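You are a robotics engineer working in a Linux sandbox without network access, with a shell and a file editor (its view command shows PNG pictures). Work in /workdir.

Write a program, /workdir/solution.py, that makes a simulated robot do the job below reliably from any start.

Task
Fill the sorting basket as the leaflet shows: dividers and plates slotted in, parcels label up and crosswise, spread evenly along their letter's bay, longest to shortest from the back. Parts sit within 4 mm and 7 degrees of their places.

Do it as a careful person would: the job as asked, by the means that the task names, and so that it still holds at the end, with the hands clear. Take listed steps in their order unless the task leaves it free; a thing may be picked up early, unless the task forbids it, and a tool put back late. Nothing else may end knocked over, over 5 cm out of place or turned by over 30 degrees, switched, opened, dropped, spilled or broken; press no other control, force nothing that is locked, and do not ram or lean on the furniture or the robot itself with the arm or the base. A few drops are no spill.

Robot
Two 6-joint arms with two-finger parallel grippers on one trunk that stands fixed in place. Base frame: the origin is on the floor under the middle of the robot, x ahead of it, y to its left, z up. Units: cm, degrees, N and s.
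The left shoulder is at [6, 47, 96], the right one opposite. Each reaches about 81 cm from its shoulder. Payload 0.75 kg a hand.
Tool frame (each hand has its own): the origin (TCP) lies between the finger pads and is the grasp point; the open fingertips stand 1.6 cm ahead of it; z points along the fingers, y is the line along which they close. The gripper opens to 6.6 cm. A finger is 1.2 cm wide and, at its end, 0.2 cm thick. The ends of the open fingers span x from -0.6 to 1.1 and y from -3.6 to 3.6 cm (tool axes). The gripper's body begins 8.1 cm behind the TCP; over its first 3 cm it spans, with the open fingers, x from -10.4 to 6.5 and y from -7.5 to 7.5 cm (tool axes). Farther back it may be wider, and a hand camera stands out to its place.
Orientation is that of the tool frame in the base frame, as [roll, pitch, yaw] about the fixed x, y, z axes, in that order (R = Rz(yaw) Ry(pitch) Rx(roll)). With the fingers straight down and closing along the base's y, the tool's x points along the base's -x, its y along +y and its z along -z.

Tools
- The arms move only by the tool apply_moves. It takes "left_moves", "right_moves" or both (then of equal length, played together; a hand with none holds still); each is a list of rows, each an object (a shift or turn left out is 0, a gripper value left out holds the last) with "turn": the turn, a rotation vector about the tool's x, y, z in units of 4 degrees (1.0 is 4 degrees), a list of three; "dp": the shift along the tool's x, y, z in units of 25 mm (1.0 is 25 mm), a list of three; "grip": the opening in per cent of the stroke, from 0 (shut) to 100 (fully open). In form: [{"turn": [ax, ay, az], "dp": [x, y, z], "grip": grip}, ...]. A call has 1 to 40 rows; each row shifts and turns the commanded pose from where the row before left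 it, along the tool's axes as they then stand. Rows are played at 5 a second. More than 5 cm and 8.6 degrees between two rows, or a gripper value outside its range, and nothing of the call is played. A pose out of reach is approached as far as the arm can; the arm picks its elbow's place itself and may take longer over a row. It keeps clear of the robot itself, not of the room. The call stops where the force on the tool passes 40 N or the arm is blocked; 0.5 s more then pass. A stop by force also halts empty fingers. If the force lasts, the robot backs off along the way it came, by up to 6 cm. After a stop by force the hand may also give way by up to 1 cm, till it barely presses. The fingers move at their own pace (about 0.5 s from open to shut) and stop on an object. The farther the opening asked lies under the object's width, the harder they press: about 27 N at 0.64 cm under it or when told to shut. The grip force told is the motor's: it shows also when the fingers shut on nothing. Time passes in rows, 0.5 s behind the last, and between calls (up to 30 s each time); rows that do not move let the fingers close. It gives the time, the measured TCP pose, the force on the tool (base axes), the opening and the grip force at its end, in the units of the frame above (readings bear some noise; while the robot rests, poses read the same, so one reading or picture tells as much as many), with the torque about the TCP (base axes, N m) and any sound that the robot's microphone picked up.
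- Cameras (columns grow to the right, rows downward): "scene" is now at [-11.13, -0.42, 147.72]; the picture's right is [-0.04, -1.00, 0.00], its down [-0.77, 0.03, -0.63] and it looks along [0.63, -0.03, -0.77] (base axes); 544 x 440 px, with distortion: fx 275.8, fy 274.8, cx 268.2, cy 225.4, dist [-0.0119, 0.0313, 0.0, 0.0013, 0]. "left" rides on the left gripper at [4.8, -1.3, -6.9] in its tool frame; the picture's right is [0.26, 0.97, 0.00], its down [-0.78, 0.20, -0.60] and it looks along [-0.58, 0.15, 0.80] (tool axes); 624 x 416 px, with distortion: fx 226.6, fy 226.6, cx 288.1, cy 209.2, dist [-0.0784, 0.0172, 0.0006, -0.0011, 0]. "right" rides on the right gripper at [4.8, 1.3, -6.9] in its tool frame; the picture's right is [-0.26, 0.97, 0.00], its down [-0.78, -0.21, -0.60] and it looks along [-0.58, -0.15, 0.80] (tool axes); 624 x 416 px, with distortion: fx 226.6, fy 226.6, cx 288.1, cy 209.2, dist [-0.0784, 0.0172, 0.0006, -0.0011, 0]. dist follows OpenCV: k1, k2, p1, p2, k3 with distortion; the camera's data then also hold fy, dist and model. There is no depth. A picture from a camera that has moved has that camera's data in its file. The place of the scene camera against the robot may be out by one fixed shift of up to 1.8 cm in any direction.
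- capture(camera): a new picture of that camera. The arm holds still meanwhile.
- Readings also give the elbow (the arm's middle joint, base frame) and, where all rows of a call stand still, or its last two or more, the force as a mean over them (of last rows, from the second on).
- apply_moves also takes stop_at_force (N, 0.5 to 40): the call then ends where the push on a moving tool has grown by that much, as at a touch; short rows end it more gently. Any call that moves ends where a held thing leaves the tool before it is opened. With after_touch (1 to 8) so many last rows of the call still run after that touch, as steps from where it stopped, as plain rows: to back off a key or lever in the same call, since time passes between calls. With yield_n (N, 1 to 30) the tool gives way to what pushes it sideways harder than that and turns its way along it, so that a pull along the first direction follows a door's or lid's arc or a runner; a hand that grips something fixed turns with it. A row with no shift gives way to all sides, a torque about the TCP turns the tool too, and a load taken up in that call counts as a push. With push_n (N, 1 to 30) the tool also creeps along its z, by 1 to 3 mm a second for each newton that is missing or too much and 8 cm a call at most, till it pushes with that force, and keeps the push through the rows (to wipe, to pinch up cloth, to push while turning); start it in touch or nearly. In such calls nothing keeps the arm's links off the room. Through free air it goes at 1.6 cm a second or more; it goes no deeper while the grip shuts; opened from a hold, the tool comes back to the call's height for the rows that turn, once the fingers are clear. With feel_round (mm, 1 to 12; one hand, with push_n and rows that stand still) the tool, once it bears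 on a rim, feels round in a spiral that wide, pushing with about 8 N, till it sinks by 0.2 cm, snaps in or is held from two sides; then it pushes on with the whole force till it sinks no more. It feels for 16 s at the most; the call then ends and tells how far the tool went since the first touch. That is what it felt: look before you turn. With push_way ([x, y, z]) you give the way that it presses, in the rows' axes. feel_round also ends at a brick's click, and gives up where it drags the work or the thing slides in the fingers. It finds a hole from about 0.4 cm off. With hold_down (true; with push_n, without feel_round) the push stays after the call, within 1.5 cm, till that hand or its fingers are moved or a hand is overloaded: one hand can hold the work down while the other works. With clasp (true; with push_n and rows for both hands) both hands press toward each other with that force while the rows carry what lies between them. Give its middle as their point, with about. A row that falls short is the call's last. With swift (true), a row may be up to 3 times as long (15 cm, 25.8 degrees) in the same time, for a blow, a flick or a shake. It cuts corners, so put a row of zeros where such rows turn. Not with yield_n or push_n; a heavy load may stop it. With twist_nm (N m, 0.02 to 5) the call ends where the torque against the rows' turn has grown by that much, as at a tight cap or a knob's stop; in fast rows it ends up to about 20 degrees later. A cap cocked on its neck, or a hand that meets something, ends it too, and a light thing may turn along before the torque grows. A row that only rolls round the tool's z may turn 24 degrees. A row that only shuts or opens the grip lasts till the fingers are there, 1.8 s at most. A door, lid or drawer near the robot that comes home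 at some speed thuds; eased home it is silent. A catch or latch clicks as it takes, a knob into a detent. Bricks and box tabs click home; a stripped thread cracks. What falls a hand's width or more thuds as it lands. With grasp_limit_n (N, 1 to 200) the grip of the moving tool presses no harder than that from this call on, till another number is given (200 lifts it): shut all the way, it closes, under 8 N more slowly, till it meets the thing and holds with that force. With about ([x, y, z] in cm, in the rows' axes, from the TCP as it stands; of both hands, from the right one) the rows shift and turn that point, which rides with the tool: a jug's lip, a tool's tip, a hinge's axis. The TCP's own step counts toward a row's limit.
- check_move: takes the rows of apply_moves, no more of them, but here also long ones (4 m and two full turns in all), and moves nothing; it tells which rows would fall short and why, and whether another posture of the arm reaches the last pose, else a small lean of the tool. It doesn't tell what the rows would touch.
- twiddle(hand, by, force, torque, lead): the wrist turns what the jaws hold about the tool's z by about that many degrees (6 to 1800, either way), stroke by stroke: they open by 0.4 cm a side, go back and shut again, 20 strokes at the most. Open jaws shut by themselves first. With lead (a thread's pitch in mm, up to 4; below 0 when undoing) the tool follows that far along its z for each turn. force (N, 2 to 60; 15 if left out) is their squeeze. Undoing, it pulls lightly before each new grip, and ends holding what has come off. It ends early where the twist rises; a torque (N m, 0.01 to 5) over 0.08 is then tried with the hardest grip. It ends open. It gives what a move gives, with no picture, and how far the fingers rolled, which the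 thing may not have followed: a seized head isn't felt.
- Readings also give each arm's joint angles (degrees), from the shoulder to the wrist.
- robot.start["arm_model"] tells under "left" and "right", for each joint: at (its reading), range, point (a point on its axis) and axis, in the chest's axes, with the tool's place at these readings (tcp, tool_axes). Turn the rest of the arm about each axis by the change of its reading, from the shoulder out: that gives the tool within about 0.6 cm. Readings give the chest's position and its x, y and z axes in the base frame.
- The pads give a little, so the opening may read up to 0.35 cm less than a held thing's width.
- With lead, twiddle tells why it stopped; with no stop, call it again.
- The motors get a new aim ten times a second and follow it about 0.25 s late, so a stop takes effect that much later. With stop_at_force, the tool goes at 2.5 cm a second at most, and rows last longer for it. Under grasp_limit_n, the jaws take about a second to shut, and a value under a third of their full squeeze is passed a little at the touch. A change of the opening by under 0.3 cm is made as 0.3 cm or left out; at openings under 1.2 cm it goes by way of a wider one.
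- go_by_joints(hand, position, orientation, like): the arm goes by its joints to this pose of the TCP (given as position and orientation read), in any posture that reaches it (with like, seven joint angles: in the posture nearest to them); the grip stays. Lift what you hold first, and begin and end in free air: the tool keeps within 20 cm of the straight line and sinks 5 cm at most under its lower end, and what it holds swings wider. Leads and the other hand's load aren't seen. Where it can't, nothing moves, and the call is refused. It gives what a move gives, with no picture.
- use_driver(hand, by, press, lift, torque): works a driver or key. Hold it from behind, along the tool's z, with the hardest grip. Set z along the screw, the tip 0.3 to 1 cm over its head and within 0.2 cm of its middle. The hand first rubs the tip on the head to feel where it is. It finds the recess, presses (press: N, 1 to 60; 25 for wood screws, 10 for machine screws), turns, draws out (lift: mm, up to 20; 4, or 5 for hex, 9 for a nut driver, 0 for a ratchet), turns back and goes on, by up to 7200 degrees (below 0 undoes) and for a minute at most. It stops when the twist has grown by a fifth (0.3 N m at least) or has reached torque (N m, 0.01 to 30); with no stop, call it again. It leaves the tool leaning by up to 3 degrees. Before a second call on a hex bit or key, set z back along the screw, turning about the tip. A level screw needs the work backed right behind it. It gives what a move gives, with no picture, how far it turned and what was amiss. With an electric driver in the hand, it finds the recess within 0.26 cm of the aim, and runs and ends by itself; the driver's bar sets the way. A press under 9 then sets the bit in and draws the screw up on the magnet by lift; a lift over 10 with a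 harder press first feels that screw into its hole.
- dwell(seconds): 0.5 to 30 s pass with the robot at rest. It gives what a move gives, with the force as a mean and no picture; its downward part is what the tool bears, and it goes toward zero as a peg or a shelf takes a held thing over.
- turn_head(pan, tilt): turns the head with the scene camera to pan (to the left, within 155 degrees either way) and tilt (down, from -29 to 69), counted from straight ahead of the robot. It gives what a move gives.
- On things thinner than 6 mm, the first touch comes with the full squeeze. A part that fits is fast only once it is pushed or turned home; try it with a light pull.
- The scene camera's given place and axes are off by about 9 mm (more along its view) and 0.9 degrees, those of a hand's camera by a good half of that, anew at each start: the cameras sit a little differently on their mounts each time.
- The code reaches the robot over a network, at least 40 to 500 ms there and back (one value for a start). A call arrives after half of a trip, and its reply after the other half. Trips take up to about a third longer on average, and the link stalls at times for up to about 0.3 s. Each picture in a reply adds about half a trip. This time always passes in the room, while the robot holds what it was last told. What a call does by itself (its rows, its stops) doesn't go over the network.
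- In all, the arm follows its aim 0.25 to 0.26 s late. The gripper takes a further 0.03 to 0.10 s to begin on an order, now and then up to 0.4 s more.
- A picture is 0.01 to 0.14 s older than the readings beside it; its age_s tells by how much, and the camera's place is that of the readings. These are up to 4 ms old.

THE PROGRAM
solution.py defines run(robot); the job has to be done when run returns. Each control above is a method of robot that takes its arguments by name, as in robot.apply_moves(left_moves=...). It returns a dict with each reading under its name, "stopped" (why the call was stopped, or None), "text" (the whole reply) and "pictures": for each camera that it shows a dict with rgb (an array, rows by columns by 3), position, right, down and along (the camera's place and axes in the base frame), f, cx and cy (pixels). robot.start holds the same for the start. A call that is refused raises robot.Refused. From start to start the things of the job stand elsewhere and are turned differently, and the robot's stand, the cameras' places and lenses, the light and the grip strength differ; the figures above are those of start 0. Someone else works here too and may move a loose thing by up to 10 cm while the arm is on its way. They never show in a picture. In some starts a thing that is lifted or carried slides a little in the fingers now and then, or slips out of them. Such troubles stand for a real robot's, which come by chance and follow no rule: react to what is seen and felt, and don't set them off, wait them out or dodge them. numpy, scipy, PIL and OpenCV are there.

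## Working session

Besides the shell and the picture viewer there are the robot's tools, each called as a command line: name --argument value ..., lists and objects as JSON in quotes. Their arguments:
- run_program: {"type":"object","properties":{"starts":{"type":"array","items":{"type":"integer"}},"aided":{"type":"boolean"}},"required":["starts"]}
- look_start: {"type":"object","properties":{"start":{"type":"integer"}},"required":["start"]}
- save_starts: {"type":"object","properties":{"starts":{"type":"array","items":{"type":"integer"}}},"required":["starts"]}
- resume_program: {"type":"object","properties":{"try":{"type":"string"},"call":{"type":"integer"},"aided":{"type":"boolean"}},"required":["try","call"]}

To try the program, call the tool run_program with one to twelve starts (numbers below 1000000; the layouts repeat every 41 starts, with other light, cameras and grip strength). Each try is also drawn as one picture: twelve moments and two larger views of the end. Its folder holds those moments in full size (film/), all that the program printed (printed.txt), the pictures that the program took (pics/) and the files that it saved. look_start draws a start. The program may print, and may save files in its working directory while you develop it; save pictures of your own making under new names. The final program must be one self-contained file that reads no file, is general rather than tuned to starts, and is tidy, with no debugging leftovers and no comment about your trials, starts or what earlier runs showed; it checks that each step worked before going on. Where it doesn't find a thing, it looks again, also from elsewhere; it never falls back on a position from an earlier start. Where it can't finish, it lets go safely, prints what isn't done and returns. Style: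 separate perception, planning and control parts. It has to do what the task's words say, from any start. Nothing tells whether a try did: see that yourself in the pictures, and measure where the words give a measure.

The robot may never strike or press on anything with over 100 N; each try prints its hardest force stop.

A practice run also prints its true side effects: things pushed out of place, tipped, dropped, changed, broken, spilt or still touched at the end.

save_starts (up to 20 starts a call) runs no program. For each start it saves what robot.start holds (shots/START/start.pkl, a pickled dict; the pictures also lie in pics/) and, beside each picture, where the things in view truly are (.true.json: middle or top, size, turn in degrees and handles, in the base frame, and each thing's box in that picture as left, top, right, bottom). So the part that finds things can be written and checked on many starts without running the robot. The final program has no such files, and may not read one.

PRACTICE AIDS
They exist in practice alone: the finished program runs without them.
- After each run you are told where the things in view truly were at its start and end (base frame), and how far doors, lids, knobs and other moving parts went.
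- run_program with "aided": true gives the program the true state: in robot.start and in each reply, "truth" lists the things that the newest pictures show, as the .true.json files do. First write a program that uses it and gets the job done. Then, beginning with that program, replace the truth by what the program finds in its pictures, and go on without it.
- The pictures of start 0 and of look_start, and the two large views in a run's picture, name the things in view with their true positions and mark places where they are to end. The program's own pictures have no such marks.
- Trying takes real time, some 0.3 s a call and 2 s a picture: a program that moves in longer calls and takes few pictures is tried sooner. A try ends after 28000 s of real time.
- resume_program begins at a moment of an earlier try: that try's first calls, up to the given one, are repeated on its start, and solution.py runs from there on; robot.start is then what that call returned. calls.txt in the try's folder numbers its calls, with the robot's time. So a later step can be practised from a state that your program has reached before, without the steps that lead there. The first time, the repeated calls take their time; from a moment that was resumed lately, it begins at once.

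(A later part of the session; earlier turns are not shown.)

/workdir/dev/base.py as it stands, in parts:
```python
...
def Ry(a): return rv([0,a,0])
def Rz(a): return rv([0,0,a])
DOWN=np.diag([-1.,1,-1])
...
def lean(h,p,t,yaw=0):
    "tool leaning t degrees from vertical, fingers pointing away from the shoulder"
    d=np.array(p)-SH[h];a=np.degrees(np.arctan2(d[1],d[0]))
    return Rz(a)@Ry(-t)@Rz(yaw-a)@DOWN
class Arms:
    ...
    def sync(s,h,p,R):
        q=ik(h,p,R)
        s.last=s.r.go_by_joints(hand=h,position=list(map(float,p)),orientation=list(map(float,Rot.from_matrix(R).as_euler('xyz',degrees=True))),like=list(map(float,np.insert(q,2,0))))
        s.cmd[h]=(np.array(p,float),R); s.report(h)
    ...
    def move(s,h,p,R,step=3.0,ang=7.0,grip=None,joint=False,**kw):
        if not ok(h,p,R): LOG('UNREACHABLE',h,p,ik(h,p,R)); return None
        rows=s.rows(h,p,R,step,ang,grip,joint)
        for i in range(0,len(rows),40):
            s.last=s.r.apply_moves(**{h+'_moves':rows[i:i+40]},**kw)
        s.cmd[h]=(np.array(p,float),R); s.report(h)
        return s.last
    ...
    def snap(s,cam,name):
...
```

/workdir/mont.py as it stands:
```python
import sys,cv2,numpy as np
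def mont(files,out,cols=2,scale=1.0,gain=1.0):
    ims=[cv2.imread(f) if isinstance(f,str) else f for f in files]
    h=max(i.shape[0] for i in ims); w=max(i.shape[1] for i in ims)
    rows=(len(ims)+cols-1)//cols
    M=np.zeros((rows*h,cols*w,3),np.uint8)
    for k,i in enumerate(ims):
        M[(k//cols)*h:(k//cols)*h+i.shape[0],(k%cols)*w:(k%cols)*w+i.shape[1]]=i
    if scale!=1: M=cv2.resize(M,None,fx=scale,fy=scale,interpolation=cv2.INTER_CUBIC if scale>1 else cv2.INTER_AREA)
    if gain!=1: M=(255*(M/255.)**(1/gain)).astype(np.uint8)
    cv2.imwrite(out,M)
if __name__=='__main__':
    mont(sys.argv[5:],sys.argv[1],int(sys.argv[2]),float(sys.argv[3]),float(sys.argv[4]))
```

View /workdir/tmp/m.png

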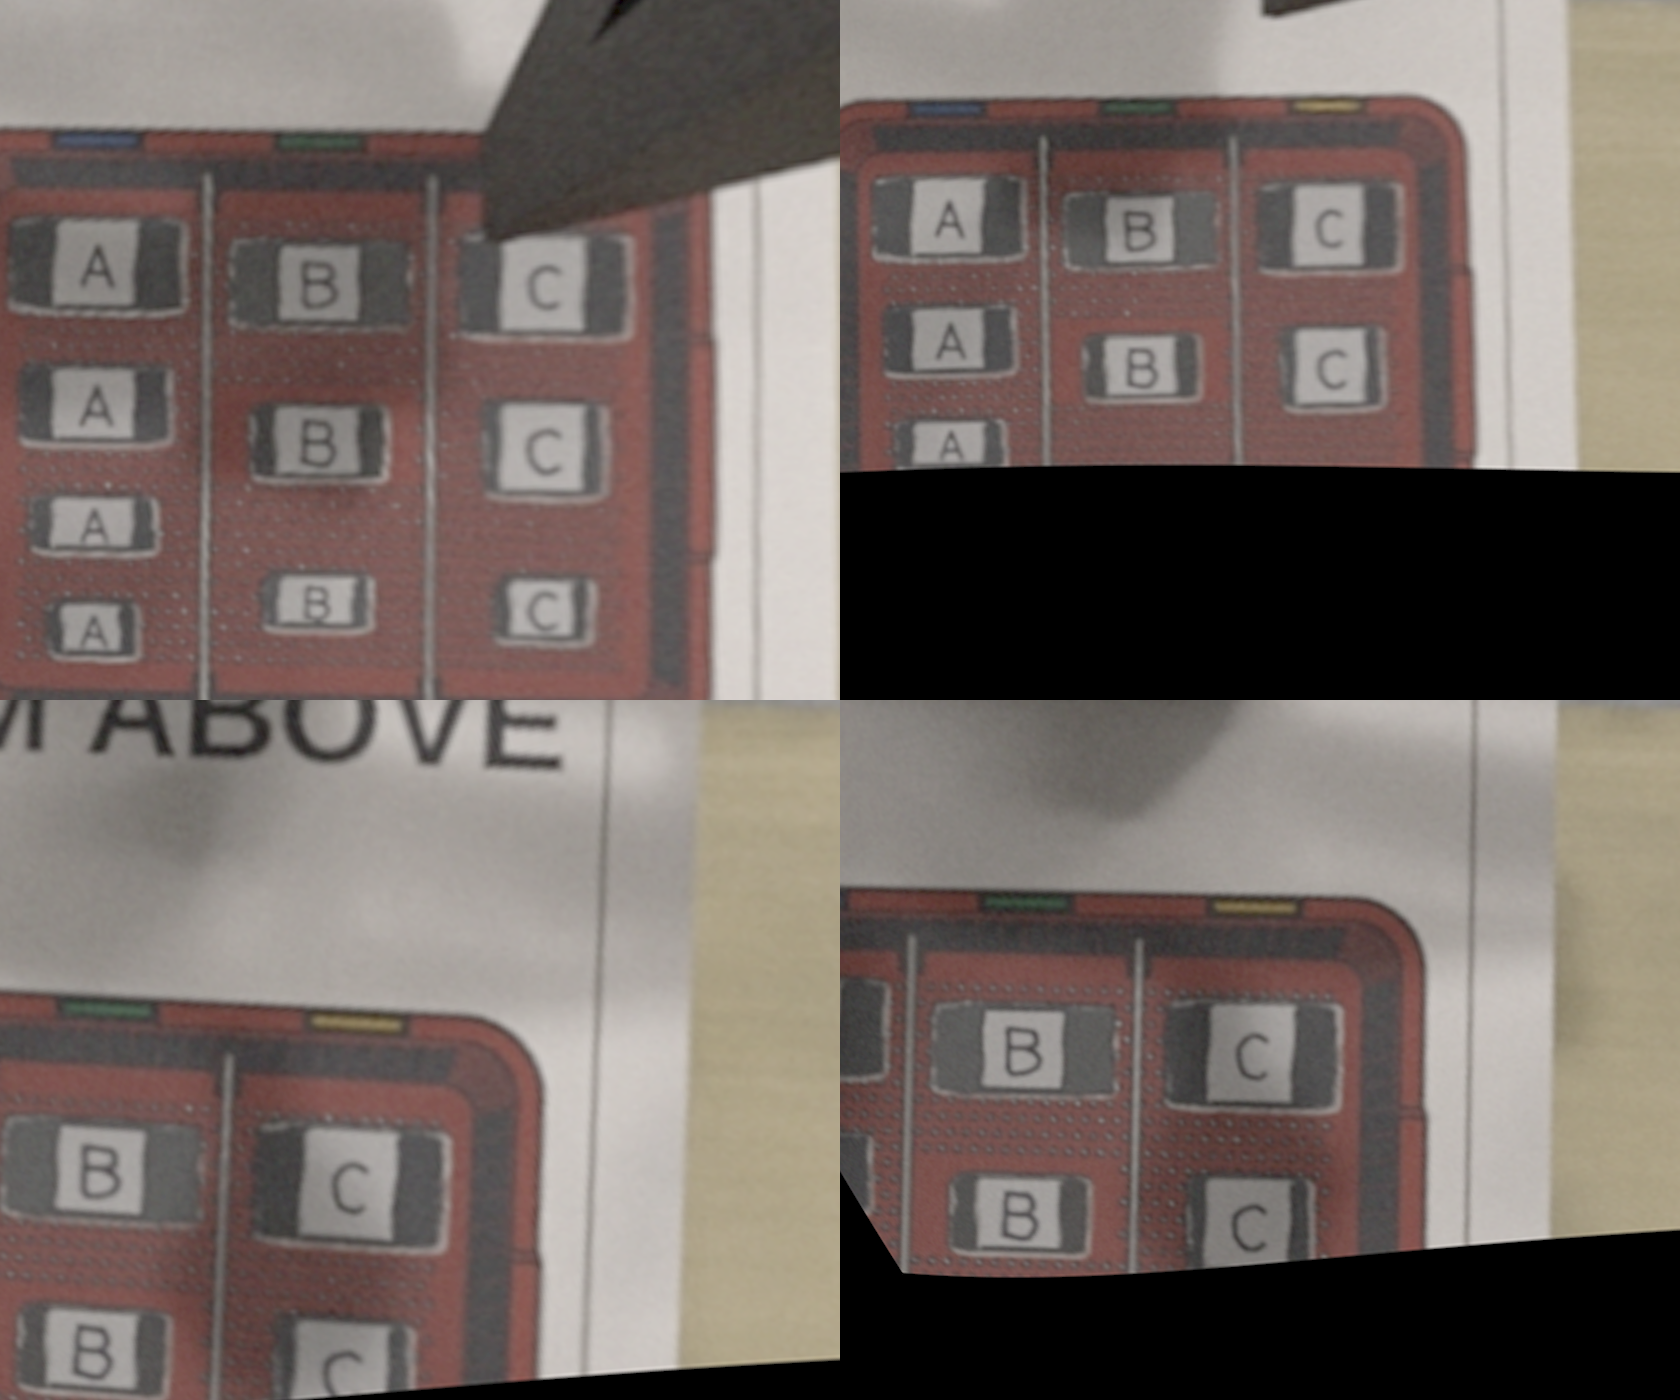

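```bash
cd /workdir; cat > dev/e4.py <<'E'
def run(robot):
    A=Arms(robot)
    A.sync('right',[35,-42,105],DOWN)
    A.sync('left',[35,20,105],DOWN)
    A.move('left',[58,28,98],lean('left',[58,28,98],35,-15))
    for j,(p,t,yaw) in enumerate([([64.5,26,87.5],45,-15),([65,24,87],42,-5),([64.5,24,86.5],40,0),([65,23,86],38,0),([66,26,85.5],38,-15),([66,28,85],38,-20),([66,24,84.5],38,-10),([65.5,23.5,83.5],35,0)]):
        if A.move('left',p,lean('left',p,t,yaw),step=1.5): A.snap('left',f'leaf{j:02d}')
    A.move('left',[58,28,98],lean('left',[58,28,98],35,-15))
    # views of loose parts
    for j,(p,yaw) in enumerate([([38,34,100],0),([38,34,92],0),([28,33,88],0),([46,34,88],0),([36,33,86],-90),([36,30,84],0)]):
        A.move('left',p,Rz(yaw)@DOWN); A.snap('left',f'pl{j}')
    A.move('left',[35,42,105],DOWN)
    for j,(p,t,yaw) in enumerate([([38,-32,102],0,0),([38,-32,94],0,0),([30,-30,90],0,0),([46,-28,92],0,0),([44,-26.5,88],30,0),([42,-27.5,86],55,0),([50,-29,92],0,90),([40,-29,92],0,-90),([40,-44,92],0,90),([52,-38,92],0,150)]):
        A.move('right',p,Ry(-t)@Rz(yaw)@DOWN,joint=True); A.snap('right',f'pr{j}')
    A.move('right',[35,-42,105],DOWN,joint=True)
    A.snap('scene','s0')
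E
cat dev/base.py dev/e4.py > solution.py
```

```text
(no output)
```

run_program --starts '[31]' --aided true

```text
start 31: the program ran to its end; ended at 84 s after 55 calls; force stops 0; side effects: none; picture: runs/007_start31/film.png
truly, at the start (base frame, cm): basket divider middle [40.0, -35.0, 79.7], turned -90.0 degrees; basket divider middle [40.0, -40.2, 79.7], turned -90.0 degrees; blue letter plate middle [45.0, -26.5, 78.5], turned -90.0 degrees; green letter plate middle [54.0, -26.5, 78.5], turned -90.0 degrees; yellow letter plate middle [49.5, -26.5, 78.5], turned -90.0 degrees; thick parcel middle [43.5, 41.8, 77.8], turned 93.0 degrees; flat parcel middle [35.5, -27.0, 76.7], turned -98.0 degrees; roll parcel middle [26.5, 27.5, 77.0], turned -78.0 degrees; tiny parcel middle [49.8, 39.4, 76.7], turned -65.0 degrees; long parcel middle [26.5, 38.5, 77.3], turned -95.0 degrees; short parcel middle [44.2, 27.8, 77.1], turned -86.0 degrees; slim parcel middle [34.6, 42.6, 76.8], turned -174.0 degrees; wide parcel middle [26.5, -27.0, 77.1], turned -83.0 degrees; square parcel middle [35.3, 28.5, 77.4], turned -94.0 degrees; stubby parcel middle [61.7, 14.2, 76.4], turned -50.0 degrees; sorting basket middle [41.2, 1.0, 82.2], turned -90.0 degrees
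truly, at the end (base frame, cm): basket divider middle [40.0, -35.0, 79.7], turned -90.0 degrees; basket divider middle [40.0, -40.2, 79.7], turned -90.0 degrees; blue letter plate middle [45.0, -26.5, 78.5], turned -90.0 degrees; green letter plate middle [54.0, -26.5, 78.5], turned -90.0 degrees; yellow letter plate middle [49.5, -26.5, 78.5], turned -90.0 degrees; thick parcel middle [43.5, 41.8, 77.8], turned 93.0 degrees; flat parcel middle [35.5, -27.0, 76.7], turned -98.0 degrees; roll parcel middle [26.5, 27.5, 77.0], turned -78.0 degrees; tiny parcel middle [49.8, 39.4, 76.7], turned -65.0 degrees; long parcel middle [26.5, 38.5, 77.3], turned -95.0 degrees; short parcel middle [44.2, 27.8, 77.1], turned -86.0 degrees; slim parcel middle [34.6, 42.6, 76.8], turned -174.0 degrees; wide parcel middle [26.5, -27.0, 77.1], turned -83.0 degrees; square parcel middle [35.3, 28.5, 77.4], turned -94.0 degrees; stubby parcel middle [61.7, 14.2, 76.4], turned -50.0 degrees; leaflet middle [73.1, 40.9, 88.3], turned -88.0 degrees
```

```bash
cd /workdir; head -12 runs/007_start31/log.txt | cut -c1-150 | tail -9;  python3 - <<'E'
import cv2,glob
from mont import mont
fs=sorted(glob.glob('runs/007_start31/leaf*.png'))
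mont([cv2.imread(f)[::-1,::-1] for f in fs],'tmp/m.png',4,0.7,1.5)
E
```

```text
l 7.5 cmd [64.5 26.  87.5] err [-0.62  0.2  -0.88] [0.5 1.6 0.1] dq [ 0.05  0.1   0.85 -0.33  0.76  0.45] F [-3.6, 1.0, 0.7] w 6.61 None
l 8.8 cmd [65. 24. 87.] err [-0.48  0.25 -0.85] [ 0.7  0.9 -0.1] dq [-0.    0.11  1.11 -0.47 -0.18  0.14] F [-3.7, 1.8, 0.3] w 6.61 None
l 9.8 cmd [64.5 24.  86.5] err [-0.37  0.37 -0.89] [ 0.9  0.9 -0. ] dq [-0.1   0.31  0.78 -0.74  0.09  0.3 ] F [-4.2, 0.9, 0.6] w 6.61 None
l 10.9 cmd [65. 23. 86.] err [-0.31  0.43 -0.92] [0.6 1.  0.2] dq [-0.23  0.38  0.71 -0.21  0.08  0.07] F [-6.0, 1.7, 2.6] w 6.61 None
l 12.4 cmd [66.  26.  85.5] err [-0.35 -0.55 -0.5 ] [ 0.1  0.8 -0.6] dq [ 0.54  0.44 -0.12  0.27  0.45 -0.21] F [-2.7, -0.3, 4.6] w 6.58 None
l 13.7 cmd [66. 28. 85.] err [-0.51 -1.3  -0.86] [ 0.4  0.9 -1.3] dq [ 1.27  0.98 -0.45  0.01  0.43 -0.1 ] F [1.7, -2.3, 2.7] w 6.55 None
l 15.1 cmd [66.  24.  84.5] err [-0.56  0.06 -0.85] [ 0.4  1.2 -0. ] dq [ 0.14  0.21  0.82 -0.1   0.29  0.19] F [-4.6, 1.6, -0.1] w 6.61 None
l 16.4 cmd [65.5 23.5 83.5] err [-0.43  0.34 -1.  ] [ 0.6  1.1 -0.3] dq [-0.17  0.4   0.83  0.17  0.01 -0.61] F [-4.6, 1.6, 0.3] w 6.61 None
l 18.4 cmd [58. 28. 98.] err [ 0.18 -0.17 -1.72] [ 0.8  1.5 -0.1] dq [ 0.18  2.09 -0.44 -0.35  0.02  0.26] F [4.0, -1.6, 0.4] w 6.61 None
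```

View /workdir/tmp/m.png

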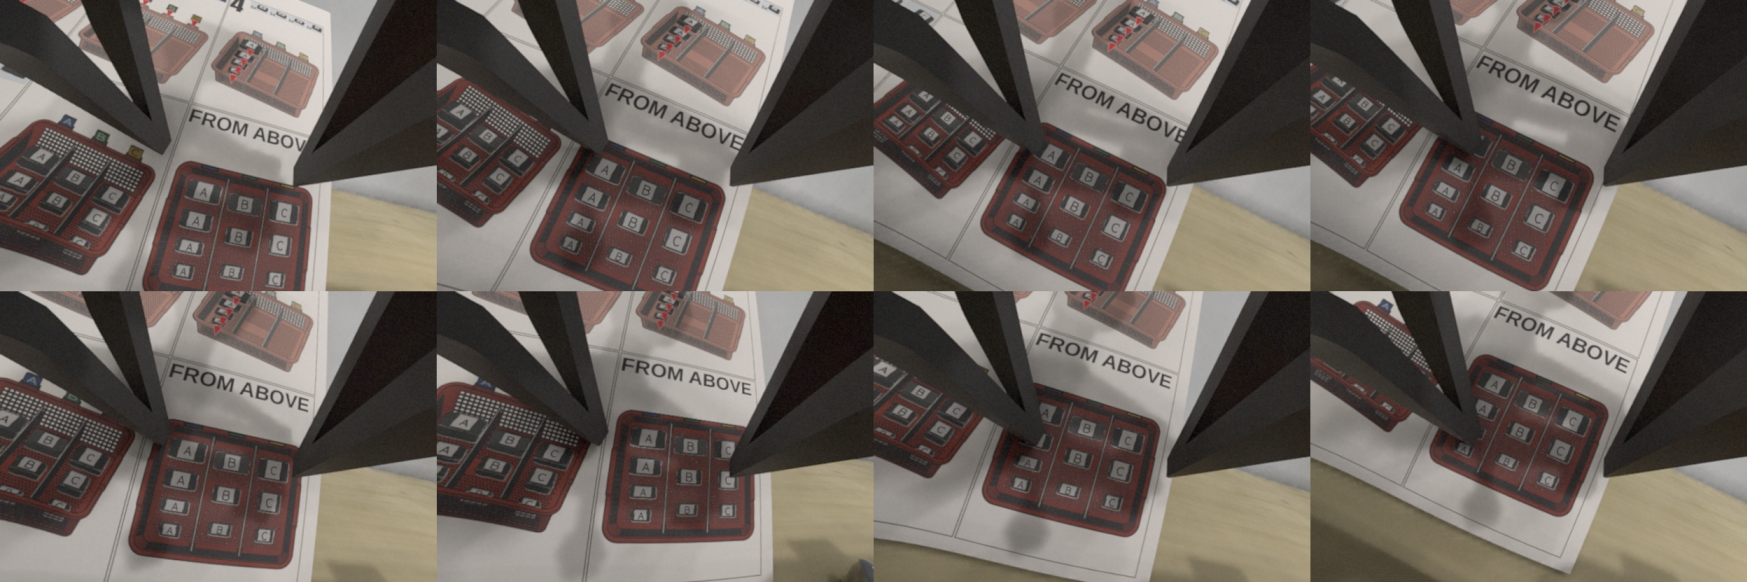

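```bash
cd /workdir && ls -R dev | head -50 && cat dev/base.py && cat dev/geo.py
```

```text
dev:
base.py
carve.py
crop.py
e1.py
e2.py
e3.py
e4.py
fric.py
geo.py
kfit.py
kfit2.py
kfit3.py
kin0.py
lat0.py
lat1.py
leaf.py
import numpy as np, cv2, pickle, time
from scipy.spatial.transform import Rotation as Rot
np.set_printoptions(precision=2,suppress=True,linewidth=200)
def LOG(*a):
    with open('log.txt','a') as f: print(*a,file=f)
def rpy(o): return Rot.from_euler('xyz',o,degrees=True).as_matrix()
def rv(v): return Rot.from_rotvec(np.radians(v)).as_matrix()
def logR(R): return np.degrees(Rot.from_matrix(R).as_rotvec())
def Rx(a): return rv([a,0,0])
def Ry(a): return rv([0,a,0])
def Rz(a): return rv([0,0,a])
DOWN=np.diag([-1.,1,-1])
SH={'left':np.array([6,47,96.]),'right':np.array([6,-47,96.])}
SG={'left':-1,'right':1}
LO=np.array([-175,-104,2,-175,-105,-175.]);HI=np.array([175,70,178,175,126,175.])
def fk(h,q):
    s=SG[h];R=Rz(s*q[0])@Ry(q[1]);e=SH[h]+R@[5.96,0,30];R=R@Ry(q[2]);w=e+R@[0,0,30]
    R=R@Rz(s*q[3])@Ry(q[4])@Rz(s*q[5]);return w+R@[0,0,19.98],R,e,w
def ik(h,p,R):
    s=SG[h];w=np.array(p)-R[:,2]*19.98-SH[h];r=np.hypot(w[0],w[1]);d=np.linalg.norm(w)
    L=np.hypot(5.96,30);o=np.degrees(np.arctan2(5.96,30))
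    c=(d*d-L*L-900)/(60*L)
    if abs(c)>1: return None
    b=np.arccos(c);az=np.degrees(np.arctan2(w[1],w[0]))
    q2=np.degrees(np.arctan2(r,w[2])-np.arctan2(30*np.sin(b),L+30*np.cos(b)))-o;q3=np.degrees(b)+o
    M=(Rz(az)@Ry(q2+q3)).T@R
    q5=np.degrees(np.arccos(np.clip(M[2,2],-1,1)));q4=np.degrees(np.arctan2(M[1,2],M[0,2]));q6=np.degrees(np.arctan2(M[2,1],-M[2,0]))
    return np.array([s*az,q2,q3,s*q4,q5,s*q6])
def ok(h,p,R):
    q=ik(h,p,R); return q is not None and (q>LO).all() and (q<HI).all() and q[2]>20
def lean(h,p,t,yaw=0):
    "tool leaning t degrees from vertical, fingers pointing away from the shoulder"
    d=np.array(p)-SH[h];a=np.degrees(np.arctan2(d[1],d[0]))
    return Rz(a)@Ry(-t)@Rz(yaw-a)@DOWN
class Arms:
    def __init__(s,robot):
        s.r=robot; s.last=robot.start; s.log=[]
        s.cmd={h:(np.array(s.last[h+'_position'],float),rpy(s.last[h+'_orientation'])) for h in('left','right')}
    def pose(s,h): return np.array(s.last[h+'_position'],float),rpy(s.last[h+'_orientation'])
    def q(s,h): return np.delete(np.array(s.last[h+'_joint angles']),2)
    def sync(s,h,p,R):
        q=ik(h,p,R)
        s.last=s.r.go_by_joints(hand=h,position=list(map(float,p)),orientation=list(map(float,Rot.from_matrix(R).as_euler('xyz',degrees=True))),like=list(map(float,np.insert(q,2,0))))
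        s.cmd[h]=(np.array(p,float),R); s.report(h)
    def rows(s,h,p,R,step=3.0,ang=7.0,grip=None,joint=False):
        p0,R0=s.cmd[h]; p=np.array(p,float)
        w=logR(R0.T@R)
        n=max(1,int(np.ceil(max(np.linalg.norm(p-p0)/step,np.linalg.norm(w)/ang))))
        path=[(p0+(p-p0)*i/n,R0@rv(w*i/n)) for i in range(n+1)]
        if joint or not all(ok(h,*x) for x in path[1:]):
            q0,q1=ik(h,p0,R0),ik(h,p,R); n=int(n*1.5)+1
            while True:
                path=[fk(h,q0+(q1-q0)*i/n)[:2] for i in range(n+1)]
                if all(np.linalg.norm(a[0]-b[0])<4.9 and np.linalg.norm(logR(a[1].T@b[1]))<8.4 for a,b in zip(path,path[1:])): break
                n+=2
        out=[]
        for a,b in zip(path,path[1:]):
            row={'dp':list(map(float,a[1].T@(b[0]-a[0])/2.5)),'turn':list(map(float,logR(a[1].T@b[1])/4))}
            if grip is not None: row['grip']=grip
            out.append(row)
        return out
    def report(s,h):
        p,R=s.cmd[h];q,Q=s.pose(h)
        qc,qm=ik(h,p,R),ik(h,q,Q)
        s.log.append((h,p,R,{k:v for k,v in s.last.items() if k not in('pictures','truth','text')}))
        LOG(h[0],s.last['time_s'],'cmd',p,'err',q-p,np.round(logR(Q@R.T),1),'dq',None if qm is None or qc is None else qm-qc,'F',s.last[h+'_wrist_force'],'w',s.last[h+'_width'],s.last['stopped'])
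    def move(s,h,p,R,step=3.0,ang=7.0,grip=None,joint=False,**kw):
        if not ok(h,p,R): LOG('UNREACHABLE',h,p,ik(h,p,R)); return None
        rows=s.rows(h,p,R,step,ang,grip,joint)
        for i in range(0,len(rows),40):
            s.last=s.r.apply_moves(**{h+'_moves':rows[i:i+40]},**kw)
        s.cmd[h]=(np.array(p,float),R); s.report(h)
        return s.last
    def grip(s,h,g,**kw):
        s.last=s.r.apply_moves(**{h+'_moves':[{'grip':g}]},**kw); s.report(h)
    def snap(s,cam,name):
        r=s.r.capture(camera=cam)
        d=dict(r); d['cmd']=dict(s.cmd); d['name']=name; d['cam']=cam
        for k,v in s.last.items():
            if k not in d: d[k]=v
        pickle.dump(d,open(name+'.pkl','wb'))
        cv2.imwrite(name+'.png',r['pictures'][cam]['rgb'][:,:,::-1])
        return r
import numpy as np, cv2, pickle
def load(f):
    d=pickle.load(open(f,'rb')); return d
def cam_of(d,c=None):
    return d['pictures'][c or d['cam']]
def ray(c,uv):
    K=np.array([[c['f'],0,c['cx']],[0,c.get('fy',c['f']),c['cy']],[0,0,1]])
    n=cv2.undistortPointsIter(np.array(uv,float).reshape(-1,1,2),K,np.array(c['dist'],float),None,None,(3,50,1e-9)).reshape(-1,2)
    R=np.array([c['right'],c['down'],c['along']]).T
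    d=np.c_[n,np.ones(len(n))]@R.T
    return d/np.linalg.norm(d,axis=1)[:,None]
def onz(c,uv,z):
    d=ray(c,uv); p=np.array(c['position']); return p+d*((z-p[2])/d[:,2])[:,None]
def tri(obs):
    A=np.zeros((3,3));b=np.zeros(3)
    for c,uv in obs:
        d=ray(c,uv)[0];M=np.eye(3)-np.outer(d,d);A+=M;b+=M@np.array(c['position'])
    return np.linalg.solve(A,b)
def proj(c,P,R=None,t=None):
    R=np.array([c['right'],c['down'],c['along']]).T if R is None else R
    t=np.array(c['position']) if t is None else t
    X=(np.array(P,float).reshape(-1,3)-t)@R
    z=np.maximum(X[:,2],1e-3);x=X[:,0]/z;y=X[:,1]/z;r2=np.minimum(x*x+y*y,4);k1,k2,p1,p2,k3=c['dist']
    g=1+k1*r2+k2*r2*r2+k3*r2**3
    u=x*g+2*p1*x*y+p2*(r2+2*x*x);v=y*g+p1*(r2+2*y*y)+2*p2*x*y
    return np.c_[c['f']*u+c['cx'],c.get('fy',c['f'])*v+c['cy']]
def rect(c,O,U,V,w,h,ppc,R=None,t=None,img=None):
    i,j=np.meshgrid(np.arange(int(w*ppc))/ppc,np.arange(int(h*ppc))/ppc)
    P=np.array(O)+i[...,None]*np.array(U)+j[...,None]*np.array(V)
    uv=proj(c,P,R,t).reshape(i.shape+(2,)).astype(np.float32)
    return cv2.remap(c['rgb'] if img is None else img,uv[...,0],uv[...,1],cv2.INTER_CUBIC)
```

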